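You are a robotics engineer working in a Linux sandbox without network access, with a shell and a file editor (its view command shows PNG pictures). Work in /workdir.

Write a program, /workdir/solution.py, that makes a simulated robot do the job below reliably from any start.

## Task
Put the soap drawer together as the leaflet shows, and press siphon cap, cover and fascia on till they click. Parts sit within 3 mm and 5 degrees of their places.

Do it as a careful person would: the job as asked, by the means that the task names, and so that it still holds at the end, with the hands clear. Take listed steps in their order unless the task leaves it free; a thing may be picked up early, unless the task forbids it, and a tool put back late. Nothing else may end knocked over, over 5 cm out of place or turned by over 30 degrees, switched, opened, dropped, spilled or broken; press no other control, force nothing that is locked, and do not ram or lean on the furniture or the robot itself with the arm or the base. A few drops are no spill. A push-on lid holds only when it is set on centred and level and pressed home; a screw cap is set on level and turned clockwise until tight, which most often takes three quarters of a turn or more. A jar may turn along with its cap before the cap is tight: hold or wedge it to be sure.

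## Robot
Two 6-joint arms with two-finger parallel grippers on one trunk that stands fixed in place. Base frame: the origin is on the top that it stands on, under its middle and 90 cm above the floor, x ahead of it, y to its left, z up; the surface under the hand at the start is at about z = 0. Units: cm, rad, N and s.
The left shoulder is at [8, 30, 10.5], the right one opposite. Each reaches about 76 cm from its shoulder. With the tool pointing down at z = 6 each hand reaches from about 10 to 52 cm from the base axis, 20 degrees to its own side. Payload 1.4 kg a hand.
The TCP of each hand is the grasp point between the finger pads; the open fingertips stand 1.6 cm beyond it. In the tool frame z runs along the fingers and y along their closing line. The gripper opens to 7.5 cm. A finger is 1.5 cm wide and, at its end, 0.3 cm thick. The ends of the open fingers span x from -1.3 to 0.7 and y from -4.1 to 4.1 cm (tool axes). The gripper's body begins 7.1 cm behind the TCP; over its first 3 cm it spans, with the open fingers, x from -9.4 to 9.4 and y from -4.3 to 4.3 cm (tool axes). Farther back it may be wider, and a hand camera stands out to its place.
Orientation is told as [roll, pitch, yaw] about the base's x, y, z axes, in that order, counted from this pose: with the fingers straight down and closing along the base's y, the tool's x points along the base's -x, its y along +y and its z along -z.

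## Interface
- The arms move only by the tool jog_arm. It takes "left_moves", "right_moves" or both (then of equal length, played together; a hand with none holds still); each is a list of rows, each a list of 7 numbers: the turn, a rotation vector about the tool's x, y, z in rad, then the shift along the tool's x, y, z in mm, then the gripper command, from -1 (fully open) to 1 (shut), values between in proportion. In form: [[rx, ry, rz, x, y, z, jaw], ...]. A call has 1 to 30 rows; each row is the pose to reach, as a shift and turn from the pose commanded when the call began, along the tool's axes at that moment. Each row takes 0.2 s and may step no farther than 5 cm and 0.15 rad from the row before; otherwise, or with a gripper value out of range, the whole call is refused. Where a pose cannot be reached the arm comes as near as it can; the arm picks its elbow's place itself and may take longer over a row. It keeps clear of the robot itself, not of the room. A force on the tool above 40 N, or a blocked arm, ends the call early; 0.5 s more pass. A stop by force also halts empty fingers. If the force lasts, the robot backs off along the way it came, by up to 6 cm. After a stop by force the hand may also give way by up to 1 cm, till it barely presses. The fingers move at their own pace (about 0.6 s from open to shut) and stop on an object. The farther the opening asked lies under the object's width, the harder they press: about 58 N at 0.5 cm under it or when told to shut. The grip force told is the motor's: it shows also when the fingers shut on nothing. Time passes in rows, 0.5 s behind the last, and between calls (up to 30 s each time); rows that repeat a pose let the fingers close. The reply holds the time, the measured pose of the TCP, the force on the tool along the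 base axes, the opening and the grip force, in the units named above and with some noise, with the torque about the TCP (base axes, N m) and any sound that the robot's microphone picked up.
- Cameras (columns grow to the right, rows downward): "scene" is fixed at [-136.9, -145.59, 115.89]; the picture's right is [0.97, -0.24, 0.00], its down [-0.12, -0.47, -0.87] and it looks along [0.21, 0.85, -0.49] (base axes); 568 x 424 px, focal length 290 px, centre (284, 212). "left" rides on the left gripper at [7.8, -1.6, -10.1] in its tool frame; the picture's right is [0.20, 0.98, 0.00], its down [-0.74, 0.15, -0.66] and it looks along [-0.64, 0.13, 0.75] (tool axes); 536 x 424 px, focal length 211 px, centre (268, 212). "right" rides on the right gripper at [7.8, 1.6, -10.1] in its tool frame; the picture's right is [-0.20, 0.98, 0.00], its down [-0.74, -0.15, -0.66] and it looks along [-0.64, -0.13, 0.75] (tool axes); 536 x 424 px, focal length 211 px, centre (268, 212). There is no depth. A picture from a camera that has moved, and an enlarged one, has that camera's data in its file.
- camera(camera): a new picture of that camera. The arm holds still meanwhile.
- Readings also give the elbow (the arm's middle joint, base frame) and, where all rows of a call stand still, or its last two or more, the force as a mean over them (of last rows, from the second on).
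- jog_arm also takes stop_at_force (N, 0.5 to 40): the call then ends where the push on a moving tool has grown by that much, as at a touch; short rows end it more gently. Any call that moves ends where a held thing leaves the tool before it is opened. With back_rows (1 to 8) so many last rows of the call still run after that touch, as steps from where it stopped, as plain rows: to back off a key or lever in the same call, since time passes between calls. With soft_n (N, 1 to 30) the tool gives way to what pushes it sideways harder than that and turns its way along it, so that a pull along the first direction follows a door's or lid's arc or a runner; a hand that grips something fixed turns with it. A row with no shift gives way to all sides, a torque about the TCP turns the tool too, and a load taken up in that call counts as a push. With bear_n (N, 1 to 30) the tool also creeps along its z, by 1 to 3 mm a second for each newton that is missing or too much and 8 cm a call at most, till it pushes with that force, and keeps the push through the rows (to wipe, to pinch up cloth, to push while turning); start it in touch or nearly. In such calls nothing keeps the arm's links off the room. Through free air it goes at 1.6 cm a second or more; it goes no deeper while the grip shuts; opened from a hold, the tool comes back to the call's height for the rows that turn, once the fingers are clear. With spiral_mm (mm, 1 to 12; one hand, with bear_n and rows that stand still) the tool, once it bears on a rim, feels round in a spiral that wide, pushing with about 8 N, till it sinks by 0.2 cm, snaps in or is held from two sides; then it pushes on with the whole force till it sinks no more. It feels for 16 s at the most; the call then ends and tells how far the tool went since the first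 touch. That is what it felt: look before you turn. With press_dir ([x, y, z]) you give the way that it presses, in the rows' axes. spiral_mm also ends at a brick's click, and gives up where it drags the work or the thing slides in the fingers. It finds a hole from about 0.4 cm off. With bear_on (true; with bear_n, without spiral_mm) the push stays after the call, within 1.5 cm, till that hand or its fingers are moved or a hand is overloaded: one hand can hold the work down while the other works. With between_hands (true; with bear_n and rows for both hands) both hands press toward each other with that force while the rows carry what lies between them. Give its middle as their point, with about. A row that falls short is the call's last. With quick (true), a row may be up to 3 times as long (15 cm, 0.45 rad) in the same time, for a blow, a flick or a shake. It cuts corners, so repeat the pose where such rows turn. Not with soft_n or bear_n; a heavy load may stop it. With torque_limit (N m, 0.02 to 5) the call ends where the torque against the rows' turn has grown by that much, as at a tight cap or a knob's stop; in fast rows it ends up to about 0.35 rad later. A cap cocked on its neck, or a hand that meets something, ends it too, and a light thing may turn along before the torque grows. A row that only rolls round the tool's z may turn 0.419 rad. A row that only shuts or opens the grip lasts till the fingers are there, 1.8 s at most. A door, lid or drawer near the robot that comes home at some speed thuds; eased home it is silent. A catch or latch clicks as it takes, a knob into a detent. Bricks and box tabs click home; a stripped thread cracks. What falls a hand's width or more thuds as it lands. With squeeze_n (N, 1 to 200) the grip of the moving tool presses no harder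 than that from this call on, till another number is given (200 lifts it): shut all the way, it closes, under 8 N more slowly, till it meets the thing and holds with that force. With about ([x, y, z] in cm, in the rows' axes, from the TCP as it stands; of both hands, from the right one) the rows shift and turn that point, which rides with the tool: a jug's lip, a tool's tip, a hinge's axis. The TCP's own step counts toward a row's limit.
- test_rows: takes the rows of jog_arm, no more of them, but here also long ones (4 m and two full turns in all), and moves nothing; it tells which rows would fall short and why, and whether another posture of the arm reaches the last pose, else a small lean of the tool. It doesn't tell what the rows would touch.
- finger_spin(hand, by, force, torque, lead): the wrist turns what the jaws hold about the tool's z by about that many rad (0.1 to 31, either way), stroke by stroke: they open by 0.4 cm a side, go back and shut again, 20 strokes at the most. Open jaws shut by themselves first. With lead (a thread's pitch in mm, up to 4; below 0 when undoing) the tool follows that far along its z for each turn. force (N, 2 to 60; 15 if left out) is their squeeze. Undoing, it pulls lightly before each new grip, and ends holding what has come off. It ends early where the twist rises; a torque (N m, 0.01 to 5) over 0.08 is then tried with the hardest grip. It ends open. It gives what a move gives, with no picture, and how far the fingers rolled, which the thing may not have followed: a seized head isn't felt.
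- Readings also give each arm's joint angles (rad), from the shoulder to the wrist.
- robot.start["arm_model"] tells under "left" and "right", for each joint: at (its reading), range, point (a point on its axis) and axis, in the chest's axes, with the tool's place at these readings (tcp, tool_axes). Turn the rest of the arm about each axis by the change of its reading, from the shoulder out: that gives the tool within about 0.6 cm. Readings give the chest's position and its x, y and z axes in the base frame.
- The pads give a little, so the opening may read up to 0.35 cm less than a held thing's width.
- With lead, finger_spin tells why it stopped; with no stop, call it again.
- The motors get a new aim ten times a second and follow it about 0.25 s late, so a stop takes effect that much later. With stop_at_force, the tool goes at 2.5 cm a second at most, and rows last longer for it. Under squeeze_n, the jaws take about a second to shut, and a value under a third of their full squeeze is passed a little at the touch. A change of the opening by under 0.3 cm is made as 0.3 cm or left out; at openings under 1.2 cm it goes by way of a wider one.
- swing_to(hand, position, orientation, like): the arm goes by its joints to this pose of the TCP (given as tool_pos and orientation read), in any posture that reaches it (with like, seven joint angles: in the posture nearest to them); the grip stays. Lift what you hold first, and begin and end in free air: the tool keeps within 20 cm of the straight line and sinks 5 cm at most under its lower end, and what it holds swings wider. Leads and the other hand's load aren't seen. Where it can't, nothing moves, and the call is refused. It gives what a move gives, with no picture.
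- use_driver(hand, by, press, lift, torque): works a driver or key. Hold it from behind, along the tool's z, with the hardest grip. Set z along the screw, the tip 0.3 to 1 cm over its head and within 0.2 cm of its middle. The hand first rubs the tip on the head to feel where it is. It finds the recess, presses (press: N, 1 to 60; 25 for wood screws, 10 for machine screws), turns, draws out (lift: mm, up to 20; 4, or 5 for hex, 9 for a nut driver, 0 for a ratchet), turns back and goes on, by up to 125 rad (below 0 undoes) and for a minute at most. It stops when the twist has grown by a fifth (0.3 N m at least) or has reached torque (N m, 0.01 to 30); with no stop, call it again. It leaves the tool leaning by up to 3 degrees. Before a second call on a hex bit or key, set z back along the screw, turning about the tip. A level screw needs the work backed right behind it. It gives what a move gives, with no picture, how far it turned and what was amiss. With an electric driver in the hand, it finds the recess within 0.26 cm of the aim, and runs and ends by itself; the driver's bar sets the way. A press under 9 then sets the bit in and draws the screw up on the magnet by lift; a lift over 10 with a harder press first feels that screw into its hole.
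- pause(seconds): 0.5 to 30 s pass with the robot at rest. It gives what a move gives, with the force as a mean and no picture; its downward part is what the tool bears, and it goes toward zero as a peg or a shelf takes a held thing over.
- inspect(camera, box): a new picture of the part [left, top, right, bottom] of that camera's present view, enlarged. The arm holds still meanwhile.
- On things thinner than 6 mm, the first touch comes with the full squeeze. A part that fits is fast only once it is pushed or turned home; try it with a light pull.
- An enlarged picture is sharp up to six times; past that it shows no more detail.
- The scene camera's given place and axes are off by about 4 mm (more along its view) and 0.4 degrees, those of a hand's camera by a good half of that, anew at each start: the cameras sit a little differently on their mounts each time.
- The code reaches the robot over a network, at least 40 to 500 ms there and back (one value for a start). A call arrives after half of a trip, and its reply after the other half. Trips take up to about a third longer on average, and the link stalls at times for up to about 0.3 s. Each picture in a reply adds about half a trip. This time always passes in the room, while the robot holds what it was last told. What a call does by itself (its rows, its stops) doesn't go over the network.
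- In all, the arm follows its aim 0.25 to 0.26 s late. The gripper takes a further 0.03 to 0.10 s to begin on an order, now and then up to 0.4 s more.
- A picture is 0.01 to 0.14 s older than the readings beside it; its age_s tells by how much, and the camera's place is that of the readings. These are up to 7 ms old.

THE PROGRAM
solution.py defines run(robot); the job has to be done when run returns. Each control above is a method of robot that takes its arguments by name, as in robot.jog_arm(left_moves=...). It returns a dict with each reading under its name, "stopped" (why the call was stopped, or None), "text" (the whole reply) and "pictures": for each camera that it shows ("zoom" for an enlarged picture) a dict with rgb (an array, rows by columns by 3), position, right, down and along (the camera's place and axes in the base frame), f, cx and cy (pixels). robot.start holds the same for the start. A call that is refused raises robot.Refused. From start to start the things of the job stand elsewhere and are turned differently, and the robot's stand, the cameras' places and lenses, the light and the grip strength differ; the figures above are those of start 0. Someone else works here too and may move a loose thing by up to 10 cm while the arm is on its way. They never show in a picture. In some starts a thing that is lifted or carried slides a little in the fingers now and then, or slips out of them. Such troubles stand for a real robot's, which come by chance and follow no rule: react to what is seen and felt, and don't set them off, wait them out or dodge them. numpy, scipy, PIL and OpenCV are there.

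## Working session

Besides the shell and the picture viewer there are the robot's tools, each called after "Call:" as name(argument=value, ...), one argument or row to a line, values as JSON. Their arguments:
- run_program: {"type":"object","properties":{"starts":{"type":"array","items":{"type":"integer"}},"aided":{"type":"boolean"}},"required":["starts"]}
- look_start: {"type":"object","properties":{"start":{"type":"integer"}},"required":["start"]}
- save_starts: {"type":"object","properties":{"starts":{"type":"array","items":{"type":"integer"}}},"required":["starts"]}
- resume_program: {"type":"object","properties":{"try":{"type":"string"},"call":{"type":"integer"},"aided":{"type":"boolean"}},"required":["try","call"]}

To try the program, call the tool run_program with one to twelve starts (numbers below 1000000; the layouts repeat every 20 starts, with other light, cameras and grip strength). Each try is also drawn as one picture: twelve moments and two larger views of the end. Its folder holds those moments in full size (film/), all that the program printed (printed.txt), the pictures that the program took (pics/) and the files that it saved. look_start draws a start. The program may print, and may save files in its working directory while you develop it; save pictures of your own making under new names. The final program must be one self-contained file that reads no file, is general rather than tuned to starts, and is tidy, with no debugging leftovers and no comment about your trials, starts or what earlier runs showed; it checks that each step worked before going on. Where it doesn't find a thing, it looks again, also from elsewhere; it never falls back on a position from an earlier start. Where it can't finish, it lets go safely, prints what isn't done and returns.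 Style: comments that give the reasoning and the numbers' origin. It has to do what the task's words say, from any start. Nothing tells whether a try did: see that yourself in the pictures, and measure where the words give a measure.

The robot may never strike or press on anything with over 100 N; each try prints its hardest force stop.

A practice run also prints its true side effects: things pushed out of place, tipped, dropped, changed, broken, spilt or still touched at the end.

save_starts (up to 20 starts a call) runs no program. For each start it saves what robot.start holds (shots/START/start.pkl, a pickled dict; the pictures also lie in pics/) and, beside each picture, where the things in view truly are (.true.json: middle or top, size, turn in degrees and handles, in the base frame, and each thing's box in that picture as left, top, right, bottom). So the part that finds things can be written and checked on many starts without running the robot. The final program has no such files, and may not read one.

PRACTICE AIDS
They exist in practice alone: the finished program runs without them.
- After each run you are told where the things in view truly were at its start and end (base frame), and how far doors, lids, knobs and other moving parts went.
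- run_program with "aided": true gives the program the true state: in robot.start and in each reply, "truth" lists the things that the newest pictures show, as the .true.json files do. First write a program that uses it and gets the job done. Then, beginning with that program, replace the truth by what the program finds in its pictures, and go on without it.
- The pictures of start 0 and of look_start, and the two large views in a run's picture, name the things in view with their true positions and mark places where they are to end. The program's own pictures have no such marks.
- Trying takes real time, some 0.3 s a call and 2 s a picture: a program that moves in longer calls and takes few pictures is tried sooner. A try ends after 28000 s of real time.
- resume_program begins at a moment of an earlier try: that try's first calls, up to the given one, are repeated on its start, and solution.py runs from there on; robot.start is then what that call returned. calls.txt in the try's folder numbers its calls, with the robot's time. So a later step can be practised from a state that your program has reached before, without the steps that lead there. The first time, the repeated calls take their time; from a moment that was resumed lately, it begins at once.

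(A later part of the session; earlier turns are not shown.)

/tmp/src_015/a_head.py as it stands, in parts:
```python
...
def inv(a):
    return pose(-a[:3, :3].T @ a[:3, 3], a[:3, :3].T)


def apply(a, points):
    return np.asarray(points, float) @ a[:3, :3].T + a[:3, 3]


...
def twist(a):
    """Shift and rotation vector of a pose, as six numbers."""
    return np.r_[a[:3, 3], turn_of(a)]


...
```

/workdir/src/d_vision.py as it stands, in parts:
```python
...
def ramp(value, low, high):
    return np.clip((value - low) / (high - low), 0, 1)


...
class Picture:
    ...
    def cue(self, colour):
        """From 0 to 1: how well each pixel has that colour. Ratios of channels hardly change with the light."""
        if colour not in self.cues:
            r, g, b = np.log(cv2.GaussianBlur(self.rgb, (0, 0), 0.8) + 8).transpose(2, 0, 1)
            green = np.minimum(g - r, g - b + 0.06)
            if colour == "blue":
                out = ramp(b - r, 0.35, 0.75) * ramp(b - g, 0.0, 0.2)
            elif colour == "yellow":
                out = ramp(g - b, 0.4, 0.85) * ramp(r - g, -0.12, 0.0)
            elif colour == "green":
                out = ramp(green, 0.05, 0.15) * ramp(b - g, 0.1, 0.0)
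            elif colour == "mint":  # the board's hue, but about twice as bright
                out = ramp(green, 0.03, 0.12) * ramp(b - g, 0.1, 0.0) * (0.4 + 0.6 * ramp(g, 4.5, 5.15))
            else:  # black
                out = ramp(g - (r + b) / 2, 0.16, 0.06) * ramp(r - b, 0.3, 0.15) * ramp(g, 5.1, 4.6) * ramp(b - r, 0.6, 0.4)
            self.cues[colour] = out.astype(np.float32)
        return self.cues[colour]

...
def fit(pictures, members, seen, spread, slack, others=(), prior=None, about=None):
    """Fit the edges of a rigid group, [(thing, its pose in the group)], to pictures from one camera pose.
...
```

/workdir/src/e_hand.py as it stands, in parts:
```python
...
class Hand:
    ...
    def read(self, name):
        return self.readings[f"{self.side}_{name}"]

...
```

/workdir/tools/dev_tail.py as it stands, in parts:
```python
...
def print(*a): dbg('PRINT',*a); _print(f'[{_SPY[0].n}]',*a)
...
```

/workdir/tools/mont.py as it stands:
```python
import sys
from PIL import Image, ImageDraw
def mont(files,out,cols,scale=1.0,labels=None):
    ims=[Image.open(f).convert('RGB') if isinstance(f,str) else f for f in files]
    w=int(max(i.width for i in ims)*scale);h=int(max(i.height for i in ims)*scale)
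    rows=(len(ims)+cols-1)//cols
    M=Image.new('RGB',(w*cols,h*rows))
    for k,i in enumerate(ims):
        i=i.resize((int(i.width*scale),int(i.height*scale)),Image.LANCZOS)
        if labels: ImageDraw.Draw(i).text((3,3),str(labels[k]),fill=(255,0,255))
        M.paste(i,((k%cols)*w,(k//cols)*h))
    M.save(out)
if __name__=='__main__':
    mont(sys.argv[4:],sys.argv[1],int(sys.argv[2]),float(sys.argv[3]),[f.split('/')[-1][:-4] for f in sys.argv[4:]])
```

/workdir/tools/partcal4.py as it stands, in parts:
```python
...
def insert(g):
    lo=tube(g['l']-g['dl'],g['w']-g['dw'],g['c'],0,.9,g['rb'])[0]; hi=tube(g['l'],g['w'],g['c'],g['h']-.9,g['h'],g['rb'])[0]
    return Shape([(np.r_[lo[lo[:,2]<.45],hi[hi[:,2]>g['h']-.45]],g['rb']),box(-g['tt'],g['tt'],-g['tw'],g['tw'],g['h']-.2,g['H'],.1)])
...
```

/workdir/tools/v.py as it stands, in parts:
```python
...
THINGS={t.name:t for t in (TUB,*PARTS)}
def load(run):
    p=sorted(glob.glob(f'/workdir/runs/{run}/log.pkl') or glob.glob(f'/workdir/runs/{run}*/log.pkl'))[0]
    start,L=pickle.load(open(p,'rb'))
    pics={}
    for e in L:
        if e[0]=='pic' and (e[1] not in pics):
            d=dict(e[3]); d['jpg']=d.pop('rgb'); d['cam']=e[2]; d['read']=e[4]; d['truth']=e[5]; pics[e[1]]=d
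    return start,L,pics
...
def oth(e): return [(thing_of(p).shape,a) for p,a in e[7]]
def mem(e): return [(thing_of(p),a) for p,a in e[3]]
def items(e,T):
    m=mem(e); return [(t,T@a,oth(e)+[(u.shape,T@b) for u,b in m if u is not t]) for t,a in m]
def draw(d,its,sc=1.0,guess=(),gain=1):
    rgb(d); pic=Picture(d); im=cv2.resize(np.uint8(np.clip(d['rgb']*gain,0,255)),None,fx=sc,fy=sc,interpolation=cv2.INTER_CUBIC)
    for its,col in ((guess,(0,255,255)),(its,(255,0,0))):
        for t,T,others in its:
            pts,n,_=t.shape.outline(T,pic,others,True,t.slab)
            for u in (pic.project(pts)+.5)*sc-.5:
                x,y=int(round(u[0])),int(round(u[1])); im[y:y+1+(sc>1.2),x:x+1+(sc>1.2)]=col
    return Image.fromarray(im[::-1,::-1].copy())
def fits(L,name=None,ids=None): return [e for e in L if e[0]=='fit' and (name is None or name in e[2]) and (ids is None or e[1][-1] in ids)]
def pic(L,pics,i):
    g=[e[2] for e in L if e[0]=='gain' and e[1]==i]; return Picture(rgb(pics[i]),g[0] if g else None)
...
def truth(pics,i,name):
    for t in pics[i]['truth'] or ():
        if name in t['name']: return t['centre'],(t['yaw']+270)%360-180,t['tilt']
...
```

View /workdir/view/a.png

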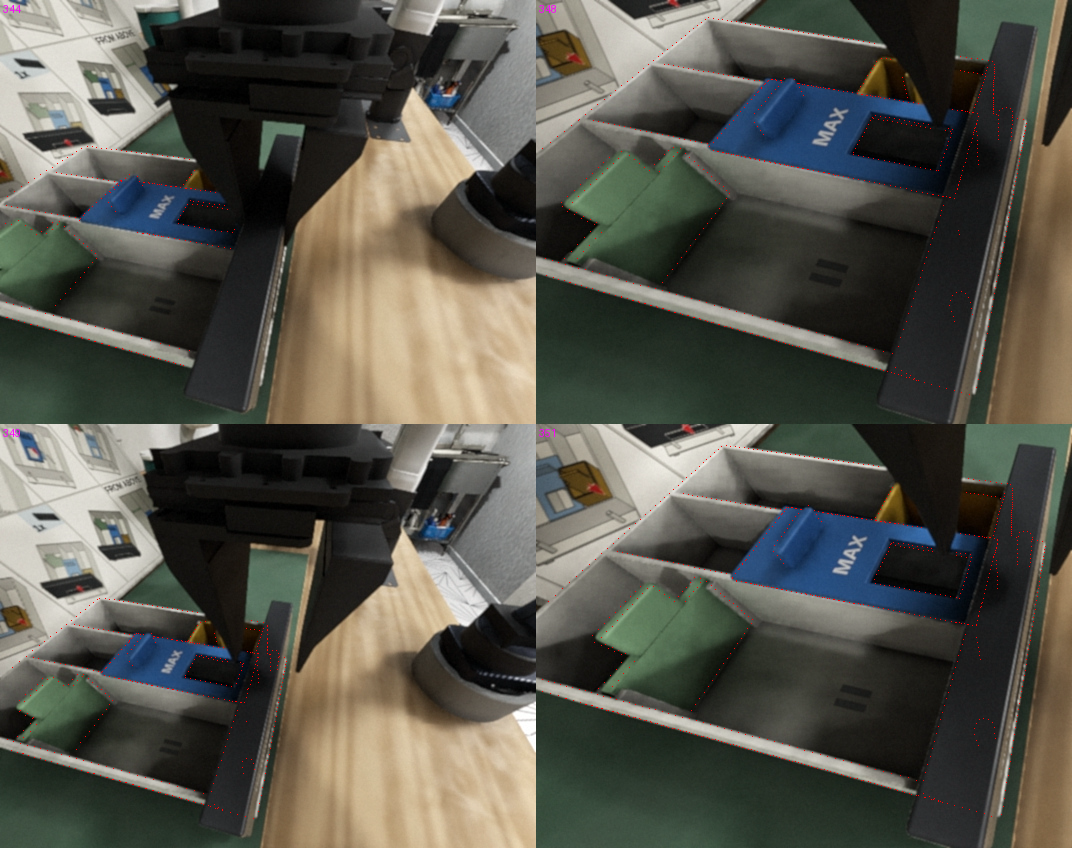

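```bash
cd /workdir && grep -v "fit " runs/016_start11/dbg.txt | sed -n 1,200p | cut -c1-220 | tail -22; cat tools/reach.py; grep -n "fit tub" runs/016_start11/dbg.txt | sed -n '1,200p' | awk 'NR%6==0' | cut -c1-150 | head -20
```

```text
[83] OFF siphon cap mm [-0.14 -0.31 29.15] deg [ 0.38  0.25 -0.11] F [-0.3, -0.9, 0.3] true [35.9, 6.6, 7.3] y0 t0 [35.4, 7.3, 4.1] y1 t0
[86] OFF siphon cap mm [-0.33 -0.   11.29] deg [ 0.11 -0.26 -0.2 ] F [0.7, -0.3, -0.7] true [35.9, 6.6, 5.5] y0 t0 [35.4, 7.3, 4.1] y1 t0
[87]   ! jog_arm {'stop_at_force': 8} stopped in row 8 (left hand): the force on the tool changed by as much as was asked; the commanded pose now lies on the row's line, as far along as the tool got
[89] OFF siphon cap mm [-0.14  0.34  2.81] deg [-0.04 -0.41 -0.25] F [0.5, 0.3, -0.4] true [35.9, 6.6, 4.7] y0 t0 [35.4, 7.3, 4.1] y1 t0
[89] LOWERED siphon cap 0.28
[94] SEAT siphon cap True [ 0.05  0.04  0.    0.    0.   -0.  ] [35.9, 6.6, 4.7] y0 t0 [35.4, 7.3, 4.1] y1 t0
[101]   ! jog_arm {'stop_at_force': 4} stopped in row 7 (left hand): the force on the tool changed by as much as was asked; the commanded pose now lies on the row's line, as far along as the tool got
[102]   ! jog_arm {'stop_at_force': 18} heard: snap | stopped in row 11 (left hand): the force on the tool changed by as much as was asked; the commanded pose now lies on the row's line, as far along as the tool got
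[142] PRINT Mishap: no grasp takes the softener cover to its place.
[182] PRINT Mishap: no grasp takes the softener cover to its place.
[222] PRINT Mishap: no grasp takes the softener cover to its place.
[262] PRINT Mishap: no grasp takes the softener cover to its place.
[302] PRINT Mishap: no grasp takes the softener cover to its place.
[342] PRINT Mishap: no grasp takes the softener cover to its place.
[382] PRINT Mishap: no grasp takes the softener cover to its place.
[422] PRINT Mishap: no grasp takes the softener cover to its place.
[462] PRINT Mishap: no grasp takes the softener cover to its place.
[502] PRINT Mishap: no grasp takes the softener cover to its place.
[542] PRINT Mishap: no grasp takes the softener cover to its place.
[582] PRINT Mishap: no grasp takes the softener cover to its place.
[582] PRINT Stopped: the softener cover can't be fitted.
[583] PRINT Not done: softener cover, liquid gate, bleach insert, drawer fascia.
import sys; sys.path.insert(0,'/workdir/tools')
from v import *
start,L,pics=load('015_start3')
class R: pass
R.start=start
job=Job(R)
part=THINGS[sys.argv[1]]
P=(0,-0.15,0.15,-0.3,0.3,-0.45,0.45)
for yaw in (-35,0,35):
  print('yaw',yaw)
  for y in (2,9,16,22,27):
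    row=[]
    for x in (26,28.5,31,34.5,37):
        at=pose((x,y,BOARD),(0,0,np.radians(yaw)))@part.place
        s=''
        for h in job.hands:
            for sg in (1,-1):
                ok=[p for p in P if all(h.solve(raised(at,up)@grasp_of(part,sg*np.pi/2,p))[1]>0.07 for up in (part.edges[0]+0.6,0))]
                if ok: s+=f"{h.side[0]}{'+' if sg>0 else '-'}{ok[0]*100:.0f} "
        row.append(s.ljust(24))
    print(f'{y:3d}','|'.join(row))
7:[9]     fit tub [9] f=335 slack 0.7 share 0.36 n 179 moved mm [ 9.96 -0.36  0.77] deg [7.85 0.04 0.84]
13:[11]     fit tub [11] f=343 slack 0.5 share 0.06 n 103 moved mm [1.86 1.35 0.08] deg [-0.38  0.24  0.08]
19:[15]     fit tub [15] f=211 slack 1.0 share 0.67 n 209 moved mm [-4.12 -2.78  0.61] deg [ 0.45 -0.52  2.13]
25:[24]     fit tub [24] f=428 slack 0.7 share 0.93 n 533 moved mm [2.59 2.5  0.44] deg [ 0.11 -0.16  0.23]
33:[31]     fit tub [31] f=359 slack 0.7 share 0.87 n 543 moved mm [ 0.88 -0.01  0.62] deg [ 0.08 -0.24 -0.  ]
72:[69]     fit tub [68, 69] f=211 slack 0.7 share 0.92 n 392 moved mm [ 0.05 -0.39  0.25] deg [-0.08  0.01 -0.12]
151:[89]     fit tub [88, 89] f=211 slack 0.7 share 0.92 n 276 moved mm [-0.24 -0.54  0.22] deg [-0.18  0.03 -0.09]
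```

```bash
cd /workdir && cat > tools/moves.py <<'E'
import sys,glob,pickle,os
for p in sorted(glob.glob('/workdir/runs/*/log.pkl')):
    try: start,L=pickle.load(open(p,'rb'))
    except Exception as e: continue
    last={}; out=[]
    for e in L:
        if e[0]=='pic' and len(e)>5 and e[5]:
            rd=e[4]
            for t in e[5]:
                n=t['name']; c=t['centre']; y=(t['yaw']+270)%360-180
                if n in last:
                    c0,y0,k=last[n]
                    d=((c[0]-c0[0])**2+(c[1]-c0[1])**2)**.5
                    near=min(((rd[s+'_tool_pos'][0]-c[0])**2+(rd[s+'_tool_pos'][1]-c[1])**2)**.5 for s in('left','right'))
                    if d>1.2 and abs(c[2]-c0[2])<0.15 and (near>6 or 'tub' in n): out.append(f"{n[:14]} [{k}->{e[1]}] {c0[:2]}->{c[:2]} yaw {y0:.0f}->{y:.0f}")
                last[n]=(c,y,e[1])
    if out: print(p.split('/')[-2],' ; '.join(out[:3]))
E
python3 tools/moves.py; ls runs | wc -l
```

```text
41Traceback (most recent call last):
  File "/workdir/tools/moves.py", line 10, in <module>
    n=t['name']; c=t['centre']; y=(t['yaw']+270)%360-180
                                   ~^^^^^^^
KeyError: 'yaw'
```

```bash
cd /workdir && sed -i "s/n=t\['name'\]; c=t\['centre'\]; y=(t\['yaw'\]+270)%360-180/n=t['name']; c=t.get('centre') or t.get('top'); y=(t.get('yaw',0)+270)%360-180/" tools/moves.py && python3 tools/moves.py
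```

```text
008_start7 soap drawer tu [10->12] [34.3, 16.0]->[31.6, 10.1] yaw 0->-3 ; soap drawer tu [12->13] [31.6, 10.1]->[30.5, 7.8] yaw -3->-2
012_start3 soap drawer tu [11->13] [28.5, 16.9]->[28.5, 10.2] yaw 0->1 ; soap drawer tu [13->15] [28.5, 10.2]->[28.5, 8.9] yaw 1->1
013_start3 steamer switch [1->4] [50.0, -30.7]->[47.0, -30.6] yaw 90->90 ; steamer lid [1->4] [50.0, -36.7]->[48.6, -36.4] yaw 90->90 ; garment steame [1->4] [63.1, -43.5]->[62.6, -41.7] yaw 90->90
014_start4 soap drawer tu [14->16] [34.3, 16.0]->[32.9, 10.0] yaw 0->-3
015_start5 soap drawer tu [313->316] [33.4, 17.1]->[33.4, 8.1] yaw 0->33 ; liquid gate [313->316] [38.6, 21.4]->[35.4, 14.6] yaw 0->34 ; bleach insert [313->316] [28.4, 12.0]->[32.1, 1.0] yaw 0->33
016_start11 soap drawer tu [7->9] [34.3, 16.0]->[35.1, 9.3] yaw 0->1 ; soap drawer tu [10->11] [35.2, 8.8]->[35.4, 7.3] yaw 1->1
016_start15 soap drawer tu [7->9] [34.3, 16.0]->[36.6, 11.2] yaw 0->0
016_start3 soap drawer tu [315->318] [28.5, 17.0]->[28.0, 11.9] yaw 0->16 ; liquid gate [315->318] [33.7, 21.3]->[31.7, 17.6] yaw 1->16 ; bleach insert [315->318] [23.7, 11.8]->[24.8, 5.7] yaw 0->16
016_start7 soap drawer tu [8->10] [34.3, 16.0]->[31.9, 10.0] yaw 0->0
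016_start9 soap drawer tu [14->16] [32.5, 17.0]->[35.9, 22.3] yaw 1->0
```

```bash
cd /workdir && cat > /tmp/t1.py <<'E'
import sys; sys.path.insert(0,'/workdir/tools')
from v import *
for run,lo,hi in (('016_start3',305,322),('015_start5',305,320),('016_start11',5,13),('016_start9',12,18)):
    start,L,pics=load(run); print(run)
    for e in L:
        if e[0]=='call' and lo<=e[1]<=hi:
            r=e[4]; k=e[3]; side='left' if 'left_moves' in k else 'right'
            print(e[1],side,len(k.get(side+'_moves',[])),'t',r['time_s'],r[side+'_tool_pos'],r[side+'_orientation'],r[side+'_contact_force'],r['stopped'],r.get('heard'))
        if e[0]=='pic' and lo<=e[1]<=hi and e[5]:
            print('   pic',e[1],truth(pics,e[1],'tub'),truth(pics,e[1],'fascia'))
E
python3 /tmp/t1.py
```

```text
016_start3
305 left 30 t 419.7 [27.06, 40.67, 12.05] [0.044, 0.009, -1.106] [0.8, 0.6, 0.6] None None
   pic 306 ([28.5, 17.0, 4.1], 0.0, 0) ([27.4, 40.3, 4.6], 23.0, 0)
307 left 3 t 421.5 [26.89, 40.78, 10.87] [0.036, 0.012, -1.117] [0.1, -0.4, 0.2] None None
   pic 308 ([28.5, 17.0, 4.1], 0.0, 0) ([27.4, 40.3, 4.6], 23.0, 0)
309 left 4 t 423.4 [26.94, 41.06, 8.53] [0.037, 0.019, -1.117] [0.9, -0.2, 0.7] None None
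   pic 310 ([28.5, 17.0, 4.1], 0.0, 0) ([27.4, 40.3, 4.6], 23.0, 0)
311 left 2 t 425.0 [27.02, 41.13, 7.57] [0.038, 0.019, -1.114] [0.3, -0.6, 0.3] None None
   pic 312 ([28.5, 17.0, 4.1], 0.0, 0) ([27.4, 40.3, 4.6], 23.0, 0)
313 left 2 t 426.9 [27.04, 41.17, 7.55] [0.038, 0.019, -1.11] [-0.6, -1.0, 1.2] None None
314 left 5 t 428.7 [26.99, 41.18, 9.37] [0.023, 0.023, -1.11] [0.8, -0.8, -2.1] None None
   pic 315 ([28.5, 17.0, 4.1], 0.0, 0) ([27.4, 40.4, 6.4], 23.0, 2)
316 left 30 t 436.3 [19.04, 19.3, 16.6] [0.103, 0.0, -1.456] [1.7, 0.9, 1.8] None None
317 left 5 t 438.0 [18.56, 18.17, 16.38] [0.138, 0.037, -1.476] [1.6, 3.6, 2.9] None None
   pic 318 ([28.0, 11.9, 4.1], 16.0, 0) ([19.5, 19.5, 11.7], 3.0, 14)
   pic 319 ([28.0, 11.9, 4.1], 16.0, 0) ([19.5, 19.5, 11.7], 3.0, 14)
   pic 320 ([28.0, 11.9, 4.1], 16.0, 0) ([19.5, 19.5, 11.7], 3.0, 14)
   pic 321 ([28.0, 11.9, 4.1], 16.0, 0) ([19.5, 19.5, 11.7], 3.0, 14)
322 left 10 t 443.8 [17.68, 5.98, 17.46] [-0.073, -0.117, -1.237] [0.5, 1.1, -1.9] None None
015_start5
   pic 305 ([33.4, 17.1, 4.1], 0.0, 0) ([35.7, 48.5, 4.6], 0.0, 0)
306 left 3 t 387.0 [35.66, 48.96, 8.07] [0.03, 0.135, -1.541] [0.7, 0.0, 0.8] None None
   pic 307 ([33.4, 17.1, 4.1], 0.0, 0) ([35.7, 48.5, 4.6], 0.0, 0)
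308 left 2 t 388.7 [35.68, 48.84, 7.31] [0.028, 0.133, -1.541] [0.1, 0.0, 1.6] None None
   pic 309 ([33.4, 17.1, 4.1], 0.0, 0) ([35.7, 48.5, 4.6], 0.0, 0)
310 left 2 t 390.7 [35.66, 48.87, 7.27] [0.028, 0.133, -1.541] [-0.6, 0.7, 1.6] None None
   pic 311 ([33.4, 17.1, 4.1], 0.0, 0) ([35.7, 48.5, 4.6], 0.0, 0)
312 left 4 t 392.9 [35.47, 48.83, 8.66] [0.016, 0.128, -1.539] [0.2, -0.7, -2.1] None None
   pic 313 ([33.4, 17.1, 4.1], 0.0, 0) ([35.6, 48.5, 6.0], 0.0, 1)
314 left 30 t 400.2 [25.72, 25.49, 15.36] [0.019, 0.166, -1.539] [-0.7, 2.7, -1.4] None None
315 left 13 t 403.6 [22.21, 17.85, 15.31] [0.005, 0.175, -1.545] [-0.8, 2.8, -1.5] None None
   pic 316 ([33.4, 8.1, 4.1], 33.0, 0) ([22.7, 19.1, 10.8], -1.0, 2)
   pic 317 ([33.4, 8.1, 4.1], 33.0, 0) ([22.7, 19.1, 10.8], -1.0, 2)
   pic 318 ([33.4, 8.1, 4.1], 33.0, 0) ([22.7, 19.1, 10.8], -1.0, 2)
   pic 319 ([33.4, 8.0, 4.1], 33.0, 0) ([22.7, 19.1, 10.8], -1.0, 2)
320 left 14 t 409.6 [24.65, 2.77, 16.49] [0.002, -0.026, -0.972] [-0.8, 2.8, 2.9] None None
016_start11
5 left 11 t 9.6 [21.68, 16.55, 16.54] [-0.002, -0.002, -0.2] [-1.0, 0.9, -1.2] None None
   pic 6 ([34.3, 16.0, 4.1], 0.0, 0) ([36.5, 47.5, 4.6], 0.0, 0)
   pic 7 ([34.3, 16.0, 4.1], 0.0, 0) ([36.5, 47.5, 4.6], 0.0, 0)
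8 left 6 t 14.3 [33.81, 11.19, 14.23] [0.017, -0.042, -0.007] [-3.5, 1.9, -2.1] None None
   pic 9 ([35.1, 9.3, 4.1], 1.0, 0) ([36.5, 47.5, 4.6], 0.0, 0)
   pic 10 ([35.2, 8.8, 4.1], 1.0, 0) ([36.5, 47.5, 4.6], 0.0, 0)
   pic 11 ([35.4, 7.3, 4.1], 1.0, 0) ([36.5, 47.5, 4.6], 0.0, 0)
   pic 12 ([35.4, 7.3, 4.1], 1.0, 0) ([36.5, 47.5, 4.6], 0.0, 0)
13 left 16 t 21.1 [34.95, 19.11, 15.0] [0.042, 0.021, -1.489] [1.0, -0.9, 0.6] None None
016_start9
   pic 12 ([32.5, 17.0, 4.1], 1.0, 0) ([34.2, 48.5, 4.6], 1.0, 0)
13 left 5 t 20.1 [28.94, 22.79, 13.96] [-0.016, -0.002, -1.199] [1.9, -0.4, 0.7] None None
   pic 14 ([32.5, 17.0, 4.1], 1.0, 0) ([34.2, 48.5, 4.6], 1.0, 0)
15 left 6 t 22.2 [34.6, 18.72, 13.09] [-0.008, 0.0, -0.806] [1.9, -1.4, 1.3] None None
   pic 16 ([35.9, 22.3, 4.1], 0.0, 0) ([34.2, 48.5, 4.6], 1.0, 0)
   pic 17 ([35.9, 22.3, 4.1], 0.0, 0) ([34.2, 48.5, 4.6], 1.0, 0)
   pic 18 ([35.9, 22.3, 4.1], 0.0, 0) ([34.2, 48.5, 4.6], 1.0, 0)
```

```bash
cd /workdir && grep -H "SLID" runs/01[5-6]*/dbg.txt | sed -E 's/ +/ /g' | cut -c6-190; cat tools/slides.py
```

```text
015_start13/dbg.txt:[285] FEEL drawer fascia SLID [-0. 0.18 -0.69 0.03 -0. 0.01]
015_start16/dbg.txt:[302] FEEL drawer fascia SLID [-0.04 0.02 -0.64 0. -0. -0. ]
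015_start5/dbg.txt:[321] FEEL drawer fascia SLID [-0.07 0.33 -0.9 -0.03 -0.02 -0.02]
015_start5/dbg.txt:[473] FEEL drawer fascia SLID [-0.04 1.88 0.41 0.31 -0.01 0. ]
016_start10/dbg.txt:[343] SLID drawer fascia [ 0.11 -0.11 -0.73 -0.01 -0.03 -0.01] true [24.3, 16.0, 11.0] y-1 t2 est [23.93 16. 10.91]
016_start12/dbg.txt:[266] SLID bleach insert [-0.05 0.27 0.15 -0.13 -0.01 0.01] true [29.4, 11.1, 11.0] y0 t1 est [28.59 11.16 11.04]
016_start12/dbg.txt:[410] SLID bleach insert [ 0.02 -0.15 0.11 0.12 0. -0. ] true [28.8, -2.1, 6.3] y-46 t7 est [28.12 -2.13 6.93]
016_start12/dbg.txt:[443] SLID bleach insert [-0.05 0.16 0.23 -0.11 -0.01 0.01] true [29.4, 11.0, 10.3] y0 t1 est [28.6 11.06 10.37]
016_start3/dbg.txt:[318] SLID drawer fascia [ 0.04 1.14 -1.8 0.04 -0.03 -0.02] true [19.5, 19.5, 11.7] y3 t14 est [18.31 20.51 11.72]
016_start3/dbg.txt:[343] SLID drawer fascia [ 0.05 -1.32 -0.19 -0.03 0. 0.01] true [18.8, 7.3, 10.9] y20 t1 est [17.77 7.49 10.88]
016_start9/dbg.txt:[259] SLID bleach insert [-0.05 0.11 -0.08 -0.11 -0.01 0.01] true [31.2, 17.3, 11.6] y0 t1 est [31.4 17.62 11.5 ]
import sys; sys.path.insert(0,'/workdir/tools')
from v import *
import os
for run in sorted(os.listdir('/workdir/runs')):
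    if not os.path.exists(f'/workdir/runs/{run}/log.pkl') or run<sys.argv[1]: continue
    try: start,L,pics=load(run)
    except Exception: continue
    eyes={e[1]:e for e in L if e[0]=='eye'}
    last={}; prev={}
    for i,d in pics.items():
        if i not in eyes or not d['truth']: continue
        side=d['cam']; op=d['read'][side+'_opening']; tool=eyes[i][2]@inv(eyes[i][3])
        for t in d['truth']:
            n=t['name']
            if not any(k in n for k in('cap','cover','gate','insert','fascia','tub')): continue
            c=apply(inv(tool),t['centre']); key=(side,n)
            held=op<2.3 and op>0.2 and np.linalg.norm(c)<6.5 and 'tub' not in n
            if held:
                if key in last and np.linalg.norm(c-last[key][0])>0.45: print(run,i,n,'slid',(c-last[key][0]).round(1),'tilt',last[key][1],t['tilt'],'tool z',tool[2,3].round(1))
                last[key]=(c,t['tilt'])
            else:
                was=last.pop(key,None)
                if n in prev and was is None and np.linalg.norm(np.subtract(t['centre'],prev[n][0]))>0.45 and not prev[n][2]:
                    print(run,i,n,'MOVED',prev[n][0],'->',t['centre'],'yaw',prev[n][1],t['yaw'],'tilt',t['tilt'])
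            prev[n]=(t['centre'],t['yaw'],held)
```

```bash
cd /workdir && grep -n "fit bleach" runs/016_start9/dbg.txt | awk -F'[][]' '$2>=238 && $2<=275' | cut -c1-170 | awk 'NR<12 || NR%8==0' | head -30;  python3 tools/v.py 016_start9 2 1 250 256 259 262 raw
```

```text
549:[242]     fit bleach insert [242] f=744 slack 0.7 share 0.81 n 189 moved mm [-7.45 -3.93  2.54] deg [ 0.2  -0.53 -0.82]
550:[244]     fit bleach insert [244] f=694 slack 0.7 share 0.89 n 191 moved mm [-0.32  0.53  4.  ] deg [-0.81 -0.24 -0.03]
551:[246]     fit bleach insert [246] f=643 slack 0.7 share 0.86 n 184 moved mm [0.14 0.71 3.75] deg [-0.9  -0.36  0.02]
552:[248]     fit bleach insert [248] f=626 slack 0.7 share 0.80 n 177 moved mm [0.01 1.05 3.63] deg [-0.94 -0.43  0.08]
553:[251]     fit bleach insert [251] f=630 slack 0.3 share 0.98 n 194 moved mm [-0.09 -0.18  0.63] deg [-1.02 -0.22  0.08]
555:[253]     fit bleach insert [253] f=630 slack 0.3 share 0.80 n 168 moved mm [-0.23 -0.7  -0.07] deg [-2.09 -0.37  0.09]
558:[256]     fit bleach insert [256] f=630 slack 0.3 share 0.41 n 121 moved mm [-0.23 -0.59  0.15] deg [-0.9  -0.19 -0.01]
559:[256]     fit bleach insert [256] f=630 slack 0.6 share 0.53 n 134 moved mm [-0.22 -0.6   0.05] deg [-2.13 -0.3   0.01]
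560:[256]     fit bleach insert [256] f=630 slack 0.6 share 0.52 n 135 moved mm [-0.22 -0.59  4.41] deg [-2.12 -0.26 -0.01]
561:[256]     fit bleach insert [256] f=630 slack 0.6 share 0.51 n 132 moved mm [-0.21 -0.61  8.73] deg [-2.12 -0.34  0.03]
562:[256]     fit bleach insert [256] f=630 slack 0.6 share 0.54 n 136 moved mm [-0.21 -0.61 13.07] deg [-2.15 -0.35  0.04]
567:[256]     fit bleach insert [256] f=630 slack 0.6 share 0.53 n 136 moved mm [-0.22 -4.91  0.07] deg [-2.15 -0.26 -0.01]
575:[256]     fit bleach insert [256] f=630 slack 0.6 share 0.02 n 54 moved mm [-0.25 -2.83  0.13] deg [-0.92  0.11 -0.04]
585:[259]     fit bleach insert [259] f=630 slack 0.6 share 0.40 n 114 moved mm [-0.23 -0.59 13.19] deg [-0.99 -0.22 -0.01]
593:[259]     fit bleach insert [259] f=630 slack 0.6 share 0.02 n 58 moved mm [-0.24 -0.46 13.17] deg [-0.66 -0.03 -0.06]
601:[259]     fit bleach insert [259] f=630 slack 0.6 share 0.02 n 52 moved mm [-0.24 -1.17 13.11] deg [-0.79 -0.03 -0.04]
612:[262]     fit bleach insert [262] f=662 slack 0.6 share 0.70 n 150 moved mm [-0.02  4.29  8.59] deg [ 0.16 -0.41  0.24]
620:[262]     fit bleach insert [262] f=662 slack 0.6 share 0.70 n 154 moved mm [-0.03  8.59  8.51] deg [ 0.3  -0.36  0.2 ]
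630:[265]     fit bleach insert [265] f=662 slack 0.6 share 0.71 n 148 moved mm [-0.02  0.08  4.39] deg [-0.33 -0.18  0.13]
638:[265]     fit bleach insert [265] f=662 slack 0.6 share 0.73 n 155 moved mm [-0.02 -4.25  4.39] deg [-0.89 -0.16  0.14]
646:[265]     fit bleach insert [265] f=662 slack 0.6 share 0.02 n 57 moved mm [ 0.12 -1.4   5.6 ] deg [ 4.2  -0.09 -0.54]
656:[268]     fit bleach insert [268] f=662 slack 0.6 share 0.73 n 158 moved mm [0.01 4.59 0.37] deg [ 0.66  0.09 -0.03]
664:[268]     fit bleach insert [268] f=662 slack 0.6 share 0.42 n 108 moved mm [0.03 5.98 0.33] deg [ 5.07 -0.19 -0.51]
674:[271]     fit bleach insert [271] f=662 slack 0.3 share 0.72 n 153 moved mm [0.01 0.15 0.18] deg [ 0.18 -0.23  0.17]
682:[271]     fit bleach insert [271] f=662 slack 0.6 share 0.66 n 146 moved mm [-0.09  4.09 12.63] deg [ 0.6  -0.2   0.15]
690:[271]     fit bleach insert [271] f=662 slack 0.6 share 0.66 n 145 moved mm [-0.09  8.43 12.64] deg [ 0.72 -0.14  0.12]
[256, 259, 262]
```

```bash
cd /workdir && cat > /tmp/t2.py <<'E'
import sys; sys.path.insert(0,'/workdir/tools')
from v import *
start,L,pics=load('016_start9')
ims=[]
for i in (251,253,256,259):
    e=fits(L,'bleach',[i])[0]
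    ims.append(draw(pics[i],items(e,e[9][0]),1.0,items(e,e[4]),gain=1.5))
    print(i,e[9][1:],truth(pics,i,'bleach'))
mont(ims,'/workdir/view/a.png',2,1.0,[251,253,256,259])
E
python3 /tmp/t2.py
```

```text
251 (np.float64(0.9794378518985146), 194) ([31.1, 3.3, 6.4], -2.0, 0)
253 (np.float64(0.7975071415474578), 168) ([30.8, 16.8, 12.3], 0.0, 1)
256 (np.float64(0.41471604442880355), 121) ([31.0, 17.1, 12.1], 0.0, 1)
259 (np.float64(0.3829865418680425), 111) ([31.2, 17.3, 11.6], 0.0, 1)
```

View /workdir/view/a.png

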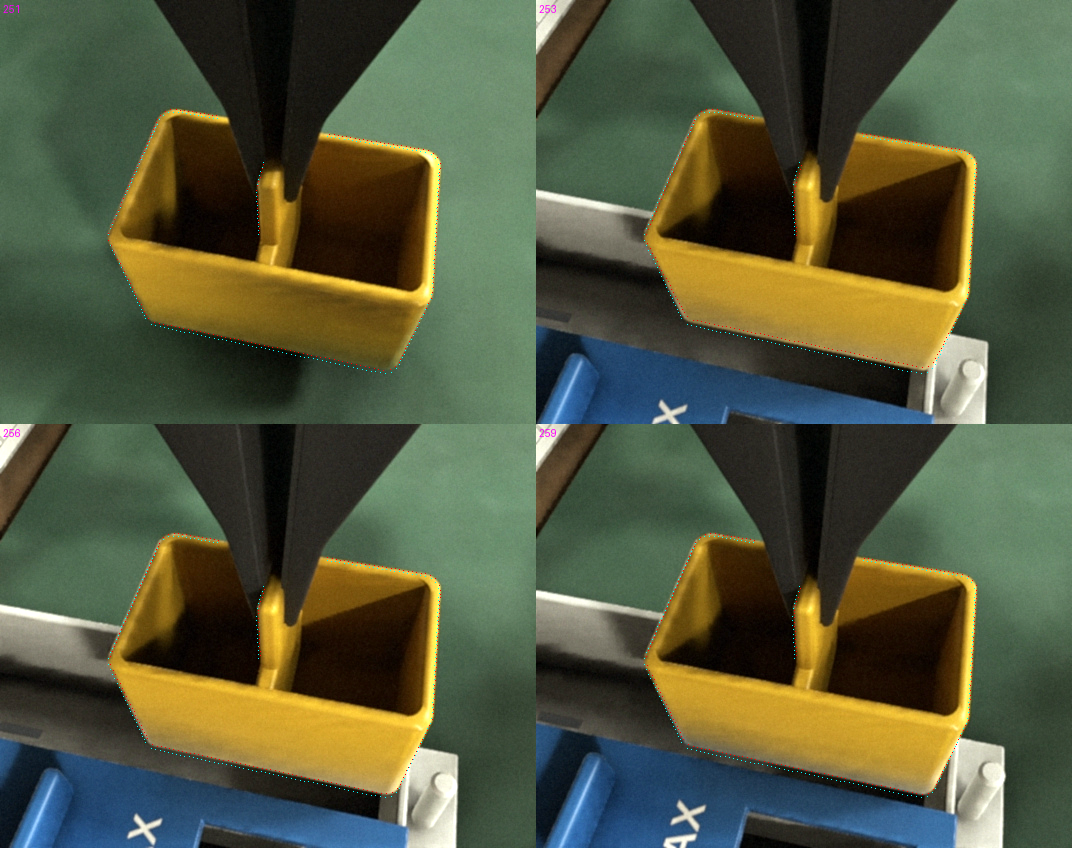

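```bash
cd /workdir && cat > tools/steady.py <<'E'
"""re-run the steady in-hand fits of logged runs; share and scatter per part"""
import sys; sys.path.insert(0,'/workdir/tools')
from v import *
import os, collections
from multiprocessing import Pool
def one(run):
    start,L,pics=load(run); out=[]; groups=collections.OrderedDict()
    for e in fits(L):
        if e[6]==0.3 and e[2] in THINGS and (len(sys.argv)<3 or sys.argv[2] in e[2]):
            groups.setdefault((e[2],e[4].tobytes()),[]).append(e)
    for (name,_),es in groups.items():
        es=es[:1]+es[1:][::max(1,len(es)//8)]
        res=[fit([pic(L,pics,e[1][0])],mem(e),e[4],e[5],e[6],oth(e),about=e[11]) for e in es]
        th=THINGS[name]; low=th.shape.middle*(1,1,0)
        p=np.array([apply(inv(es[0][4])@r[0],low) for r in res])
        for e,r,q in zip(es,res,p): out.append((name,run,e[1][0],r[1],r[2],*(q-np.median(p,0))))
    return out
if __name__=='__main__':
    runs=[r for r in sorted(os.listdir('/workdir/runs')) if r.startswith(sys.argv[1])]
    with Pool(2) as P: R=sum(P.map(one,runs),[])
    for name in THINGS:
        rows=[r for r in R if r[0]==name]
        if not rows: continue
        a=np.array([r[3:] for r in rows]); d=np.linalg.norm(a[:,2:4],axis=1)
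        print(name,len(rows),'share pct 2/10/25/50',np.percentile(a[:,0],[2,10,25,50]),'xy scatter mm 50/90/98',10*np.percentile(d,[50,90,98]))
        print('   worst',[(r[1][4:],r[2],round(r[3],2)) for r in sorted(rows,key=lambda r:r[3])[:8]])
E
time python3 tools/steady.py 016
```

```text
siphon cap 120 share pct 2/10/25/50 [0.086 0.155 0.476 0.764] xy scatter mm 50/90/98 [0.089 0.274 0.506]
   worst [('start0', 88, np.float64(0.06)), ('start0', 91, np.float64(0.06)), ('start15', 83, np.float64(0.09)), ('start9', 88, np.float64(0.09)), ('start12', 97, np.float64(0.09)), ('start9', 85, np.float64(0.09)), ('start3', 85, np.float64(0.1)), ('start1', 89, np.float64(0.1))]
softener cover 113 share pct 2/10/25/50 [0.432 0.741 0.815 0.87 ] xy scatter mm 50/90/98 [0.041 0.167 1.15 ]
   worst [('start0', 135, np.float64(0.42)), ('start0', 153, np.float64(0.43)), ('start0', 141, np.float64(0.43)), ('start0', 147, np.float64(0.43)), ('start0', 132, np.float64(0.44)), ('start0', 138, np.float64(0.44)), ('start0', 144, np.float64(0.44)), ('start0', 150, np.float64(0.54))]
liquid gate 121 share pct 2/10/25/50 [0.476 0.519 0.645 0.742] xy scatter mm 50/90/98 [0.082 0.534 1.201]
   worst [('start10', 219, np.float64(0.43)), ('start2', 206, np.float64(0.47)), ('start15', 198, np.float64(0.48)), ('start15', 201, np.float64(0.48)), ('start2', 200, np.float64(0.48)), ('start2', 203, np.float64(0.48)), ('start15', 195, np.float64(0.48)), ('start4', 206, np.float64(0.49))]
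bleach insert 156 share pct 2/10/25/50 [0.361 0.398 0.481 0.759] xy scatter mm 50/90/98 [0.103 0.949 1.86 ]
   worst [('start12', 410, np.float64(0.35)), ('start12', 432, np.float64(0.35)), ('start12', 266, np.float64(0.36)), ('start12', 438, np.float64(0.36)), ('start12', 429, np.float64(0.37)), ('start12', 260, np.float64(0.37)), ('start12', 435, np.float64(0.37)), ('start12', 263, np.float64(0.37))]
drawer fascia 143 share pct 2/10/25/50 [0.534 0.617 0.672 0.78 ] xy scatter mm 50/90/98 [0.081 0.585 1.783]
   worst [('start3', 343, np.float64(0.04)), ('start3', 318, np.float64(0.1)), ('start4', 348, np.float64(0.53)), ('start4', 351, np.float64(0.54)), ('start10', 340, np.float64(0.54)), ('start4', 345, np.float64(0.54)), ('start4', 354, np.float64(0.56)), ('start4', 357, np.float64(0.57))]
real	0m19.857s
user	0m37.370s
sys	0m0.392s
```

```bash
cd /workdir && cat tools/feeltest.py; cp src/d_vision.py /tmp/d_vision_016.py
python3 - <<'E'
s=open('/workdir/src/d_vision.py').read()
s=s.replace('out = ramp(g - b, 0.4, 0.85) * ramp(r - g, -0.12, 0.0)','out = ramp(g - b, 0.1, 0.95) * ramp(r - g, -0.12, 0.0)')
open('/workdir/src/d_vision.py','w').write(s)
E
python3 tools/steady.py 016 insert | cut -c1-200
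```

```text
import sys,os,time; sys.path.insert(0,'/workdir/tools')
from v import *
from collections import defaultdict
from multiprocessing import Pool
def one(run):
    start,L,pics=load(run); out=[]; k=0
    for e in L:
        if e[0]=='fit' and e[11] is not None and e[6]==0.3:
            part=THINGS[e[2]]; i=e[1][0]; k+=1
            if e[9][1]>0.75 or (k%3 and e[9][1]>0.1): out.append((run,i,part.name,e[9][1],e[9][2],None)); continue
            p=pic(L,pics,i); guess=e[4]
            mount=[x for x in L if x[0]=='eye' and x[1]==i][0][3]
            slid=[0.15,0.3,0.4,0.06,0.06,0.001] if part is CAP else [0.12,0.4,0.4,0.06,0.02,0.02]
            deep=part.shape.high[2]-part.grip[2]
            fs=[]
            for y,z in itertools.product(np.arange(-2,3)*0.3*deep,np.arange(4)*0.3*deep):
                g=guess@pose((0,y,-z)) if part is not CAP else guess@pose((y,0,-z))
                fs.append(fit([p],mem(e),g,slid,0.6,oth(e),about=part.grip))
            b=max(fs,key=lambda f:f[1]*f[2])
            tr=truth(pics,i,part.name); est=apply(eyeof(L,i)@guess,part.shape.middle)
            out.append((run,i,part.name,e[9][1],e[9][2],(b[1],b[2],twist(inv(pose(part.grip))@inv(guess)@b[0]@pose(part.grip)),None if tr is None else tr[0][2]-est[2])))
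    return out
if __name__=='__main__':
    runs=[r for r in sorted(os.listdir('/workdir/runs')) if r>=sys.argv[1] and os.path.exists(f'/workdir/runs/{r}/log.pkl')]
    t=time.time(); res=sum(Pool(2).map(one,runs),[]); print(time.time()-t)
    for p in PARTS:
        s=np.array([r[3:5] for r in res if r[2]==p.name],float); print(p.name,len(s),'share pct',np.percentile(s[:,0],[1,5,25,50,75]),'n',np.percentile(s[:,1],[1,5,50]))
    seen=defaultdict(int)
    for r in res:
        if r[5] and r[5][0]*r[5][1]>1.3*r[3]*r[4]:
            seen[r[0],r[2]]+=1
            if seen[r[0],r[2]]<=3: print(r[0],r[1],r[2][-6:],f'{r[3]:.2f} {r[4]} -> {r[5][0]:.2f} {r[5][1]}',r[5][2].round(2),None if r[5][3] is None else round(r[5][3],1))
    print(dict(seen))
bleach insert 156 share pct 2/10/25/50 [0.414 0.567 0.7   0.848] xy scatter mm 50/90/98 [0.123 1.115 1.974]
   worst [('start2', 276, np.float64(0.23)), ('start12', 392, np.float64(0.41)), ('start12', 308, np.float64(0.41)), ('start9', 259, np.float64(0.41)), ('start12', 290, np.float64(0.42)), ('start12', 
```

```bash
cd /workdir && cat > /tmp/t2.py <<'E'
import sys; sys.path.insert(0,'/workdir/tools')
from v import *
ims=[]
for run,ii in (('016_start9',(251,259)),('016_start12',(290,392)),('016_start2',(276,267))):
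  start,L,pics=load(run)
  for i in ii:
    e=[e for e in fits(L,'bleach') if e[1][0]>=i][0]; i=e[1][0]
    r=fit([pic(L,pics,i)],mem(e),e[4],e[5],e[6],oth(e),about=e[11])
    im=draw(pics[i],items(e,r[0]),1.5,(),gain=1.3)
    ims.append(im.crop((100,130,760,600)))
    print(i,r[1:],twist(inv(e[4])@r[0]),truth(pics,i,'bleach'))
mont(ims,'/workdir/view/a.png',2,1.0,list(range(6)))
E
python3 /tmp/t2.py
```

```text
251 (np.float64(0.9891606626267556), 195) [ 0.004 -0.069  0.079 -0.018 -0.003 -0.   ] ([31.1, 3.3, 6.4], -2.0, 0)
259 (np.float64(0.4133280648388705), 119) [-0.016 -0.12   0.015 -0.019 -0.002 -0.001] ([31.2, 17.3, 11.6], 0.0, 1)
290 (np.float64(0.4184619839276515), 127) [ 0.049  0.09   0.06   0.017 -0.012  0.007] ([29.5, 10.8, 12.2], -1.0, 5)
392 (np.float64(0.4078323194571605), 119) [ 0.036  0.08   0.035  0.014 -0.009  0.007] ([29.5, 10.6, 11.0], -1.0, 6)
276 (np.float64(0.22610041990860041), 52) [ 0.083 -0.046 -0.096 -0.005  0.001  0.003] ([29.5, 10.8, 5.5], 0.0, 0)
267 (np.float64(0.8844906218858662), 127) [-0.04  -0.041  0.033 -0.007  0.003 -0.   ] ([29.6, 10.9, 10.2], 0.0, 1)
```

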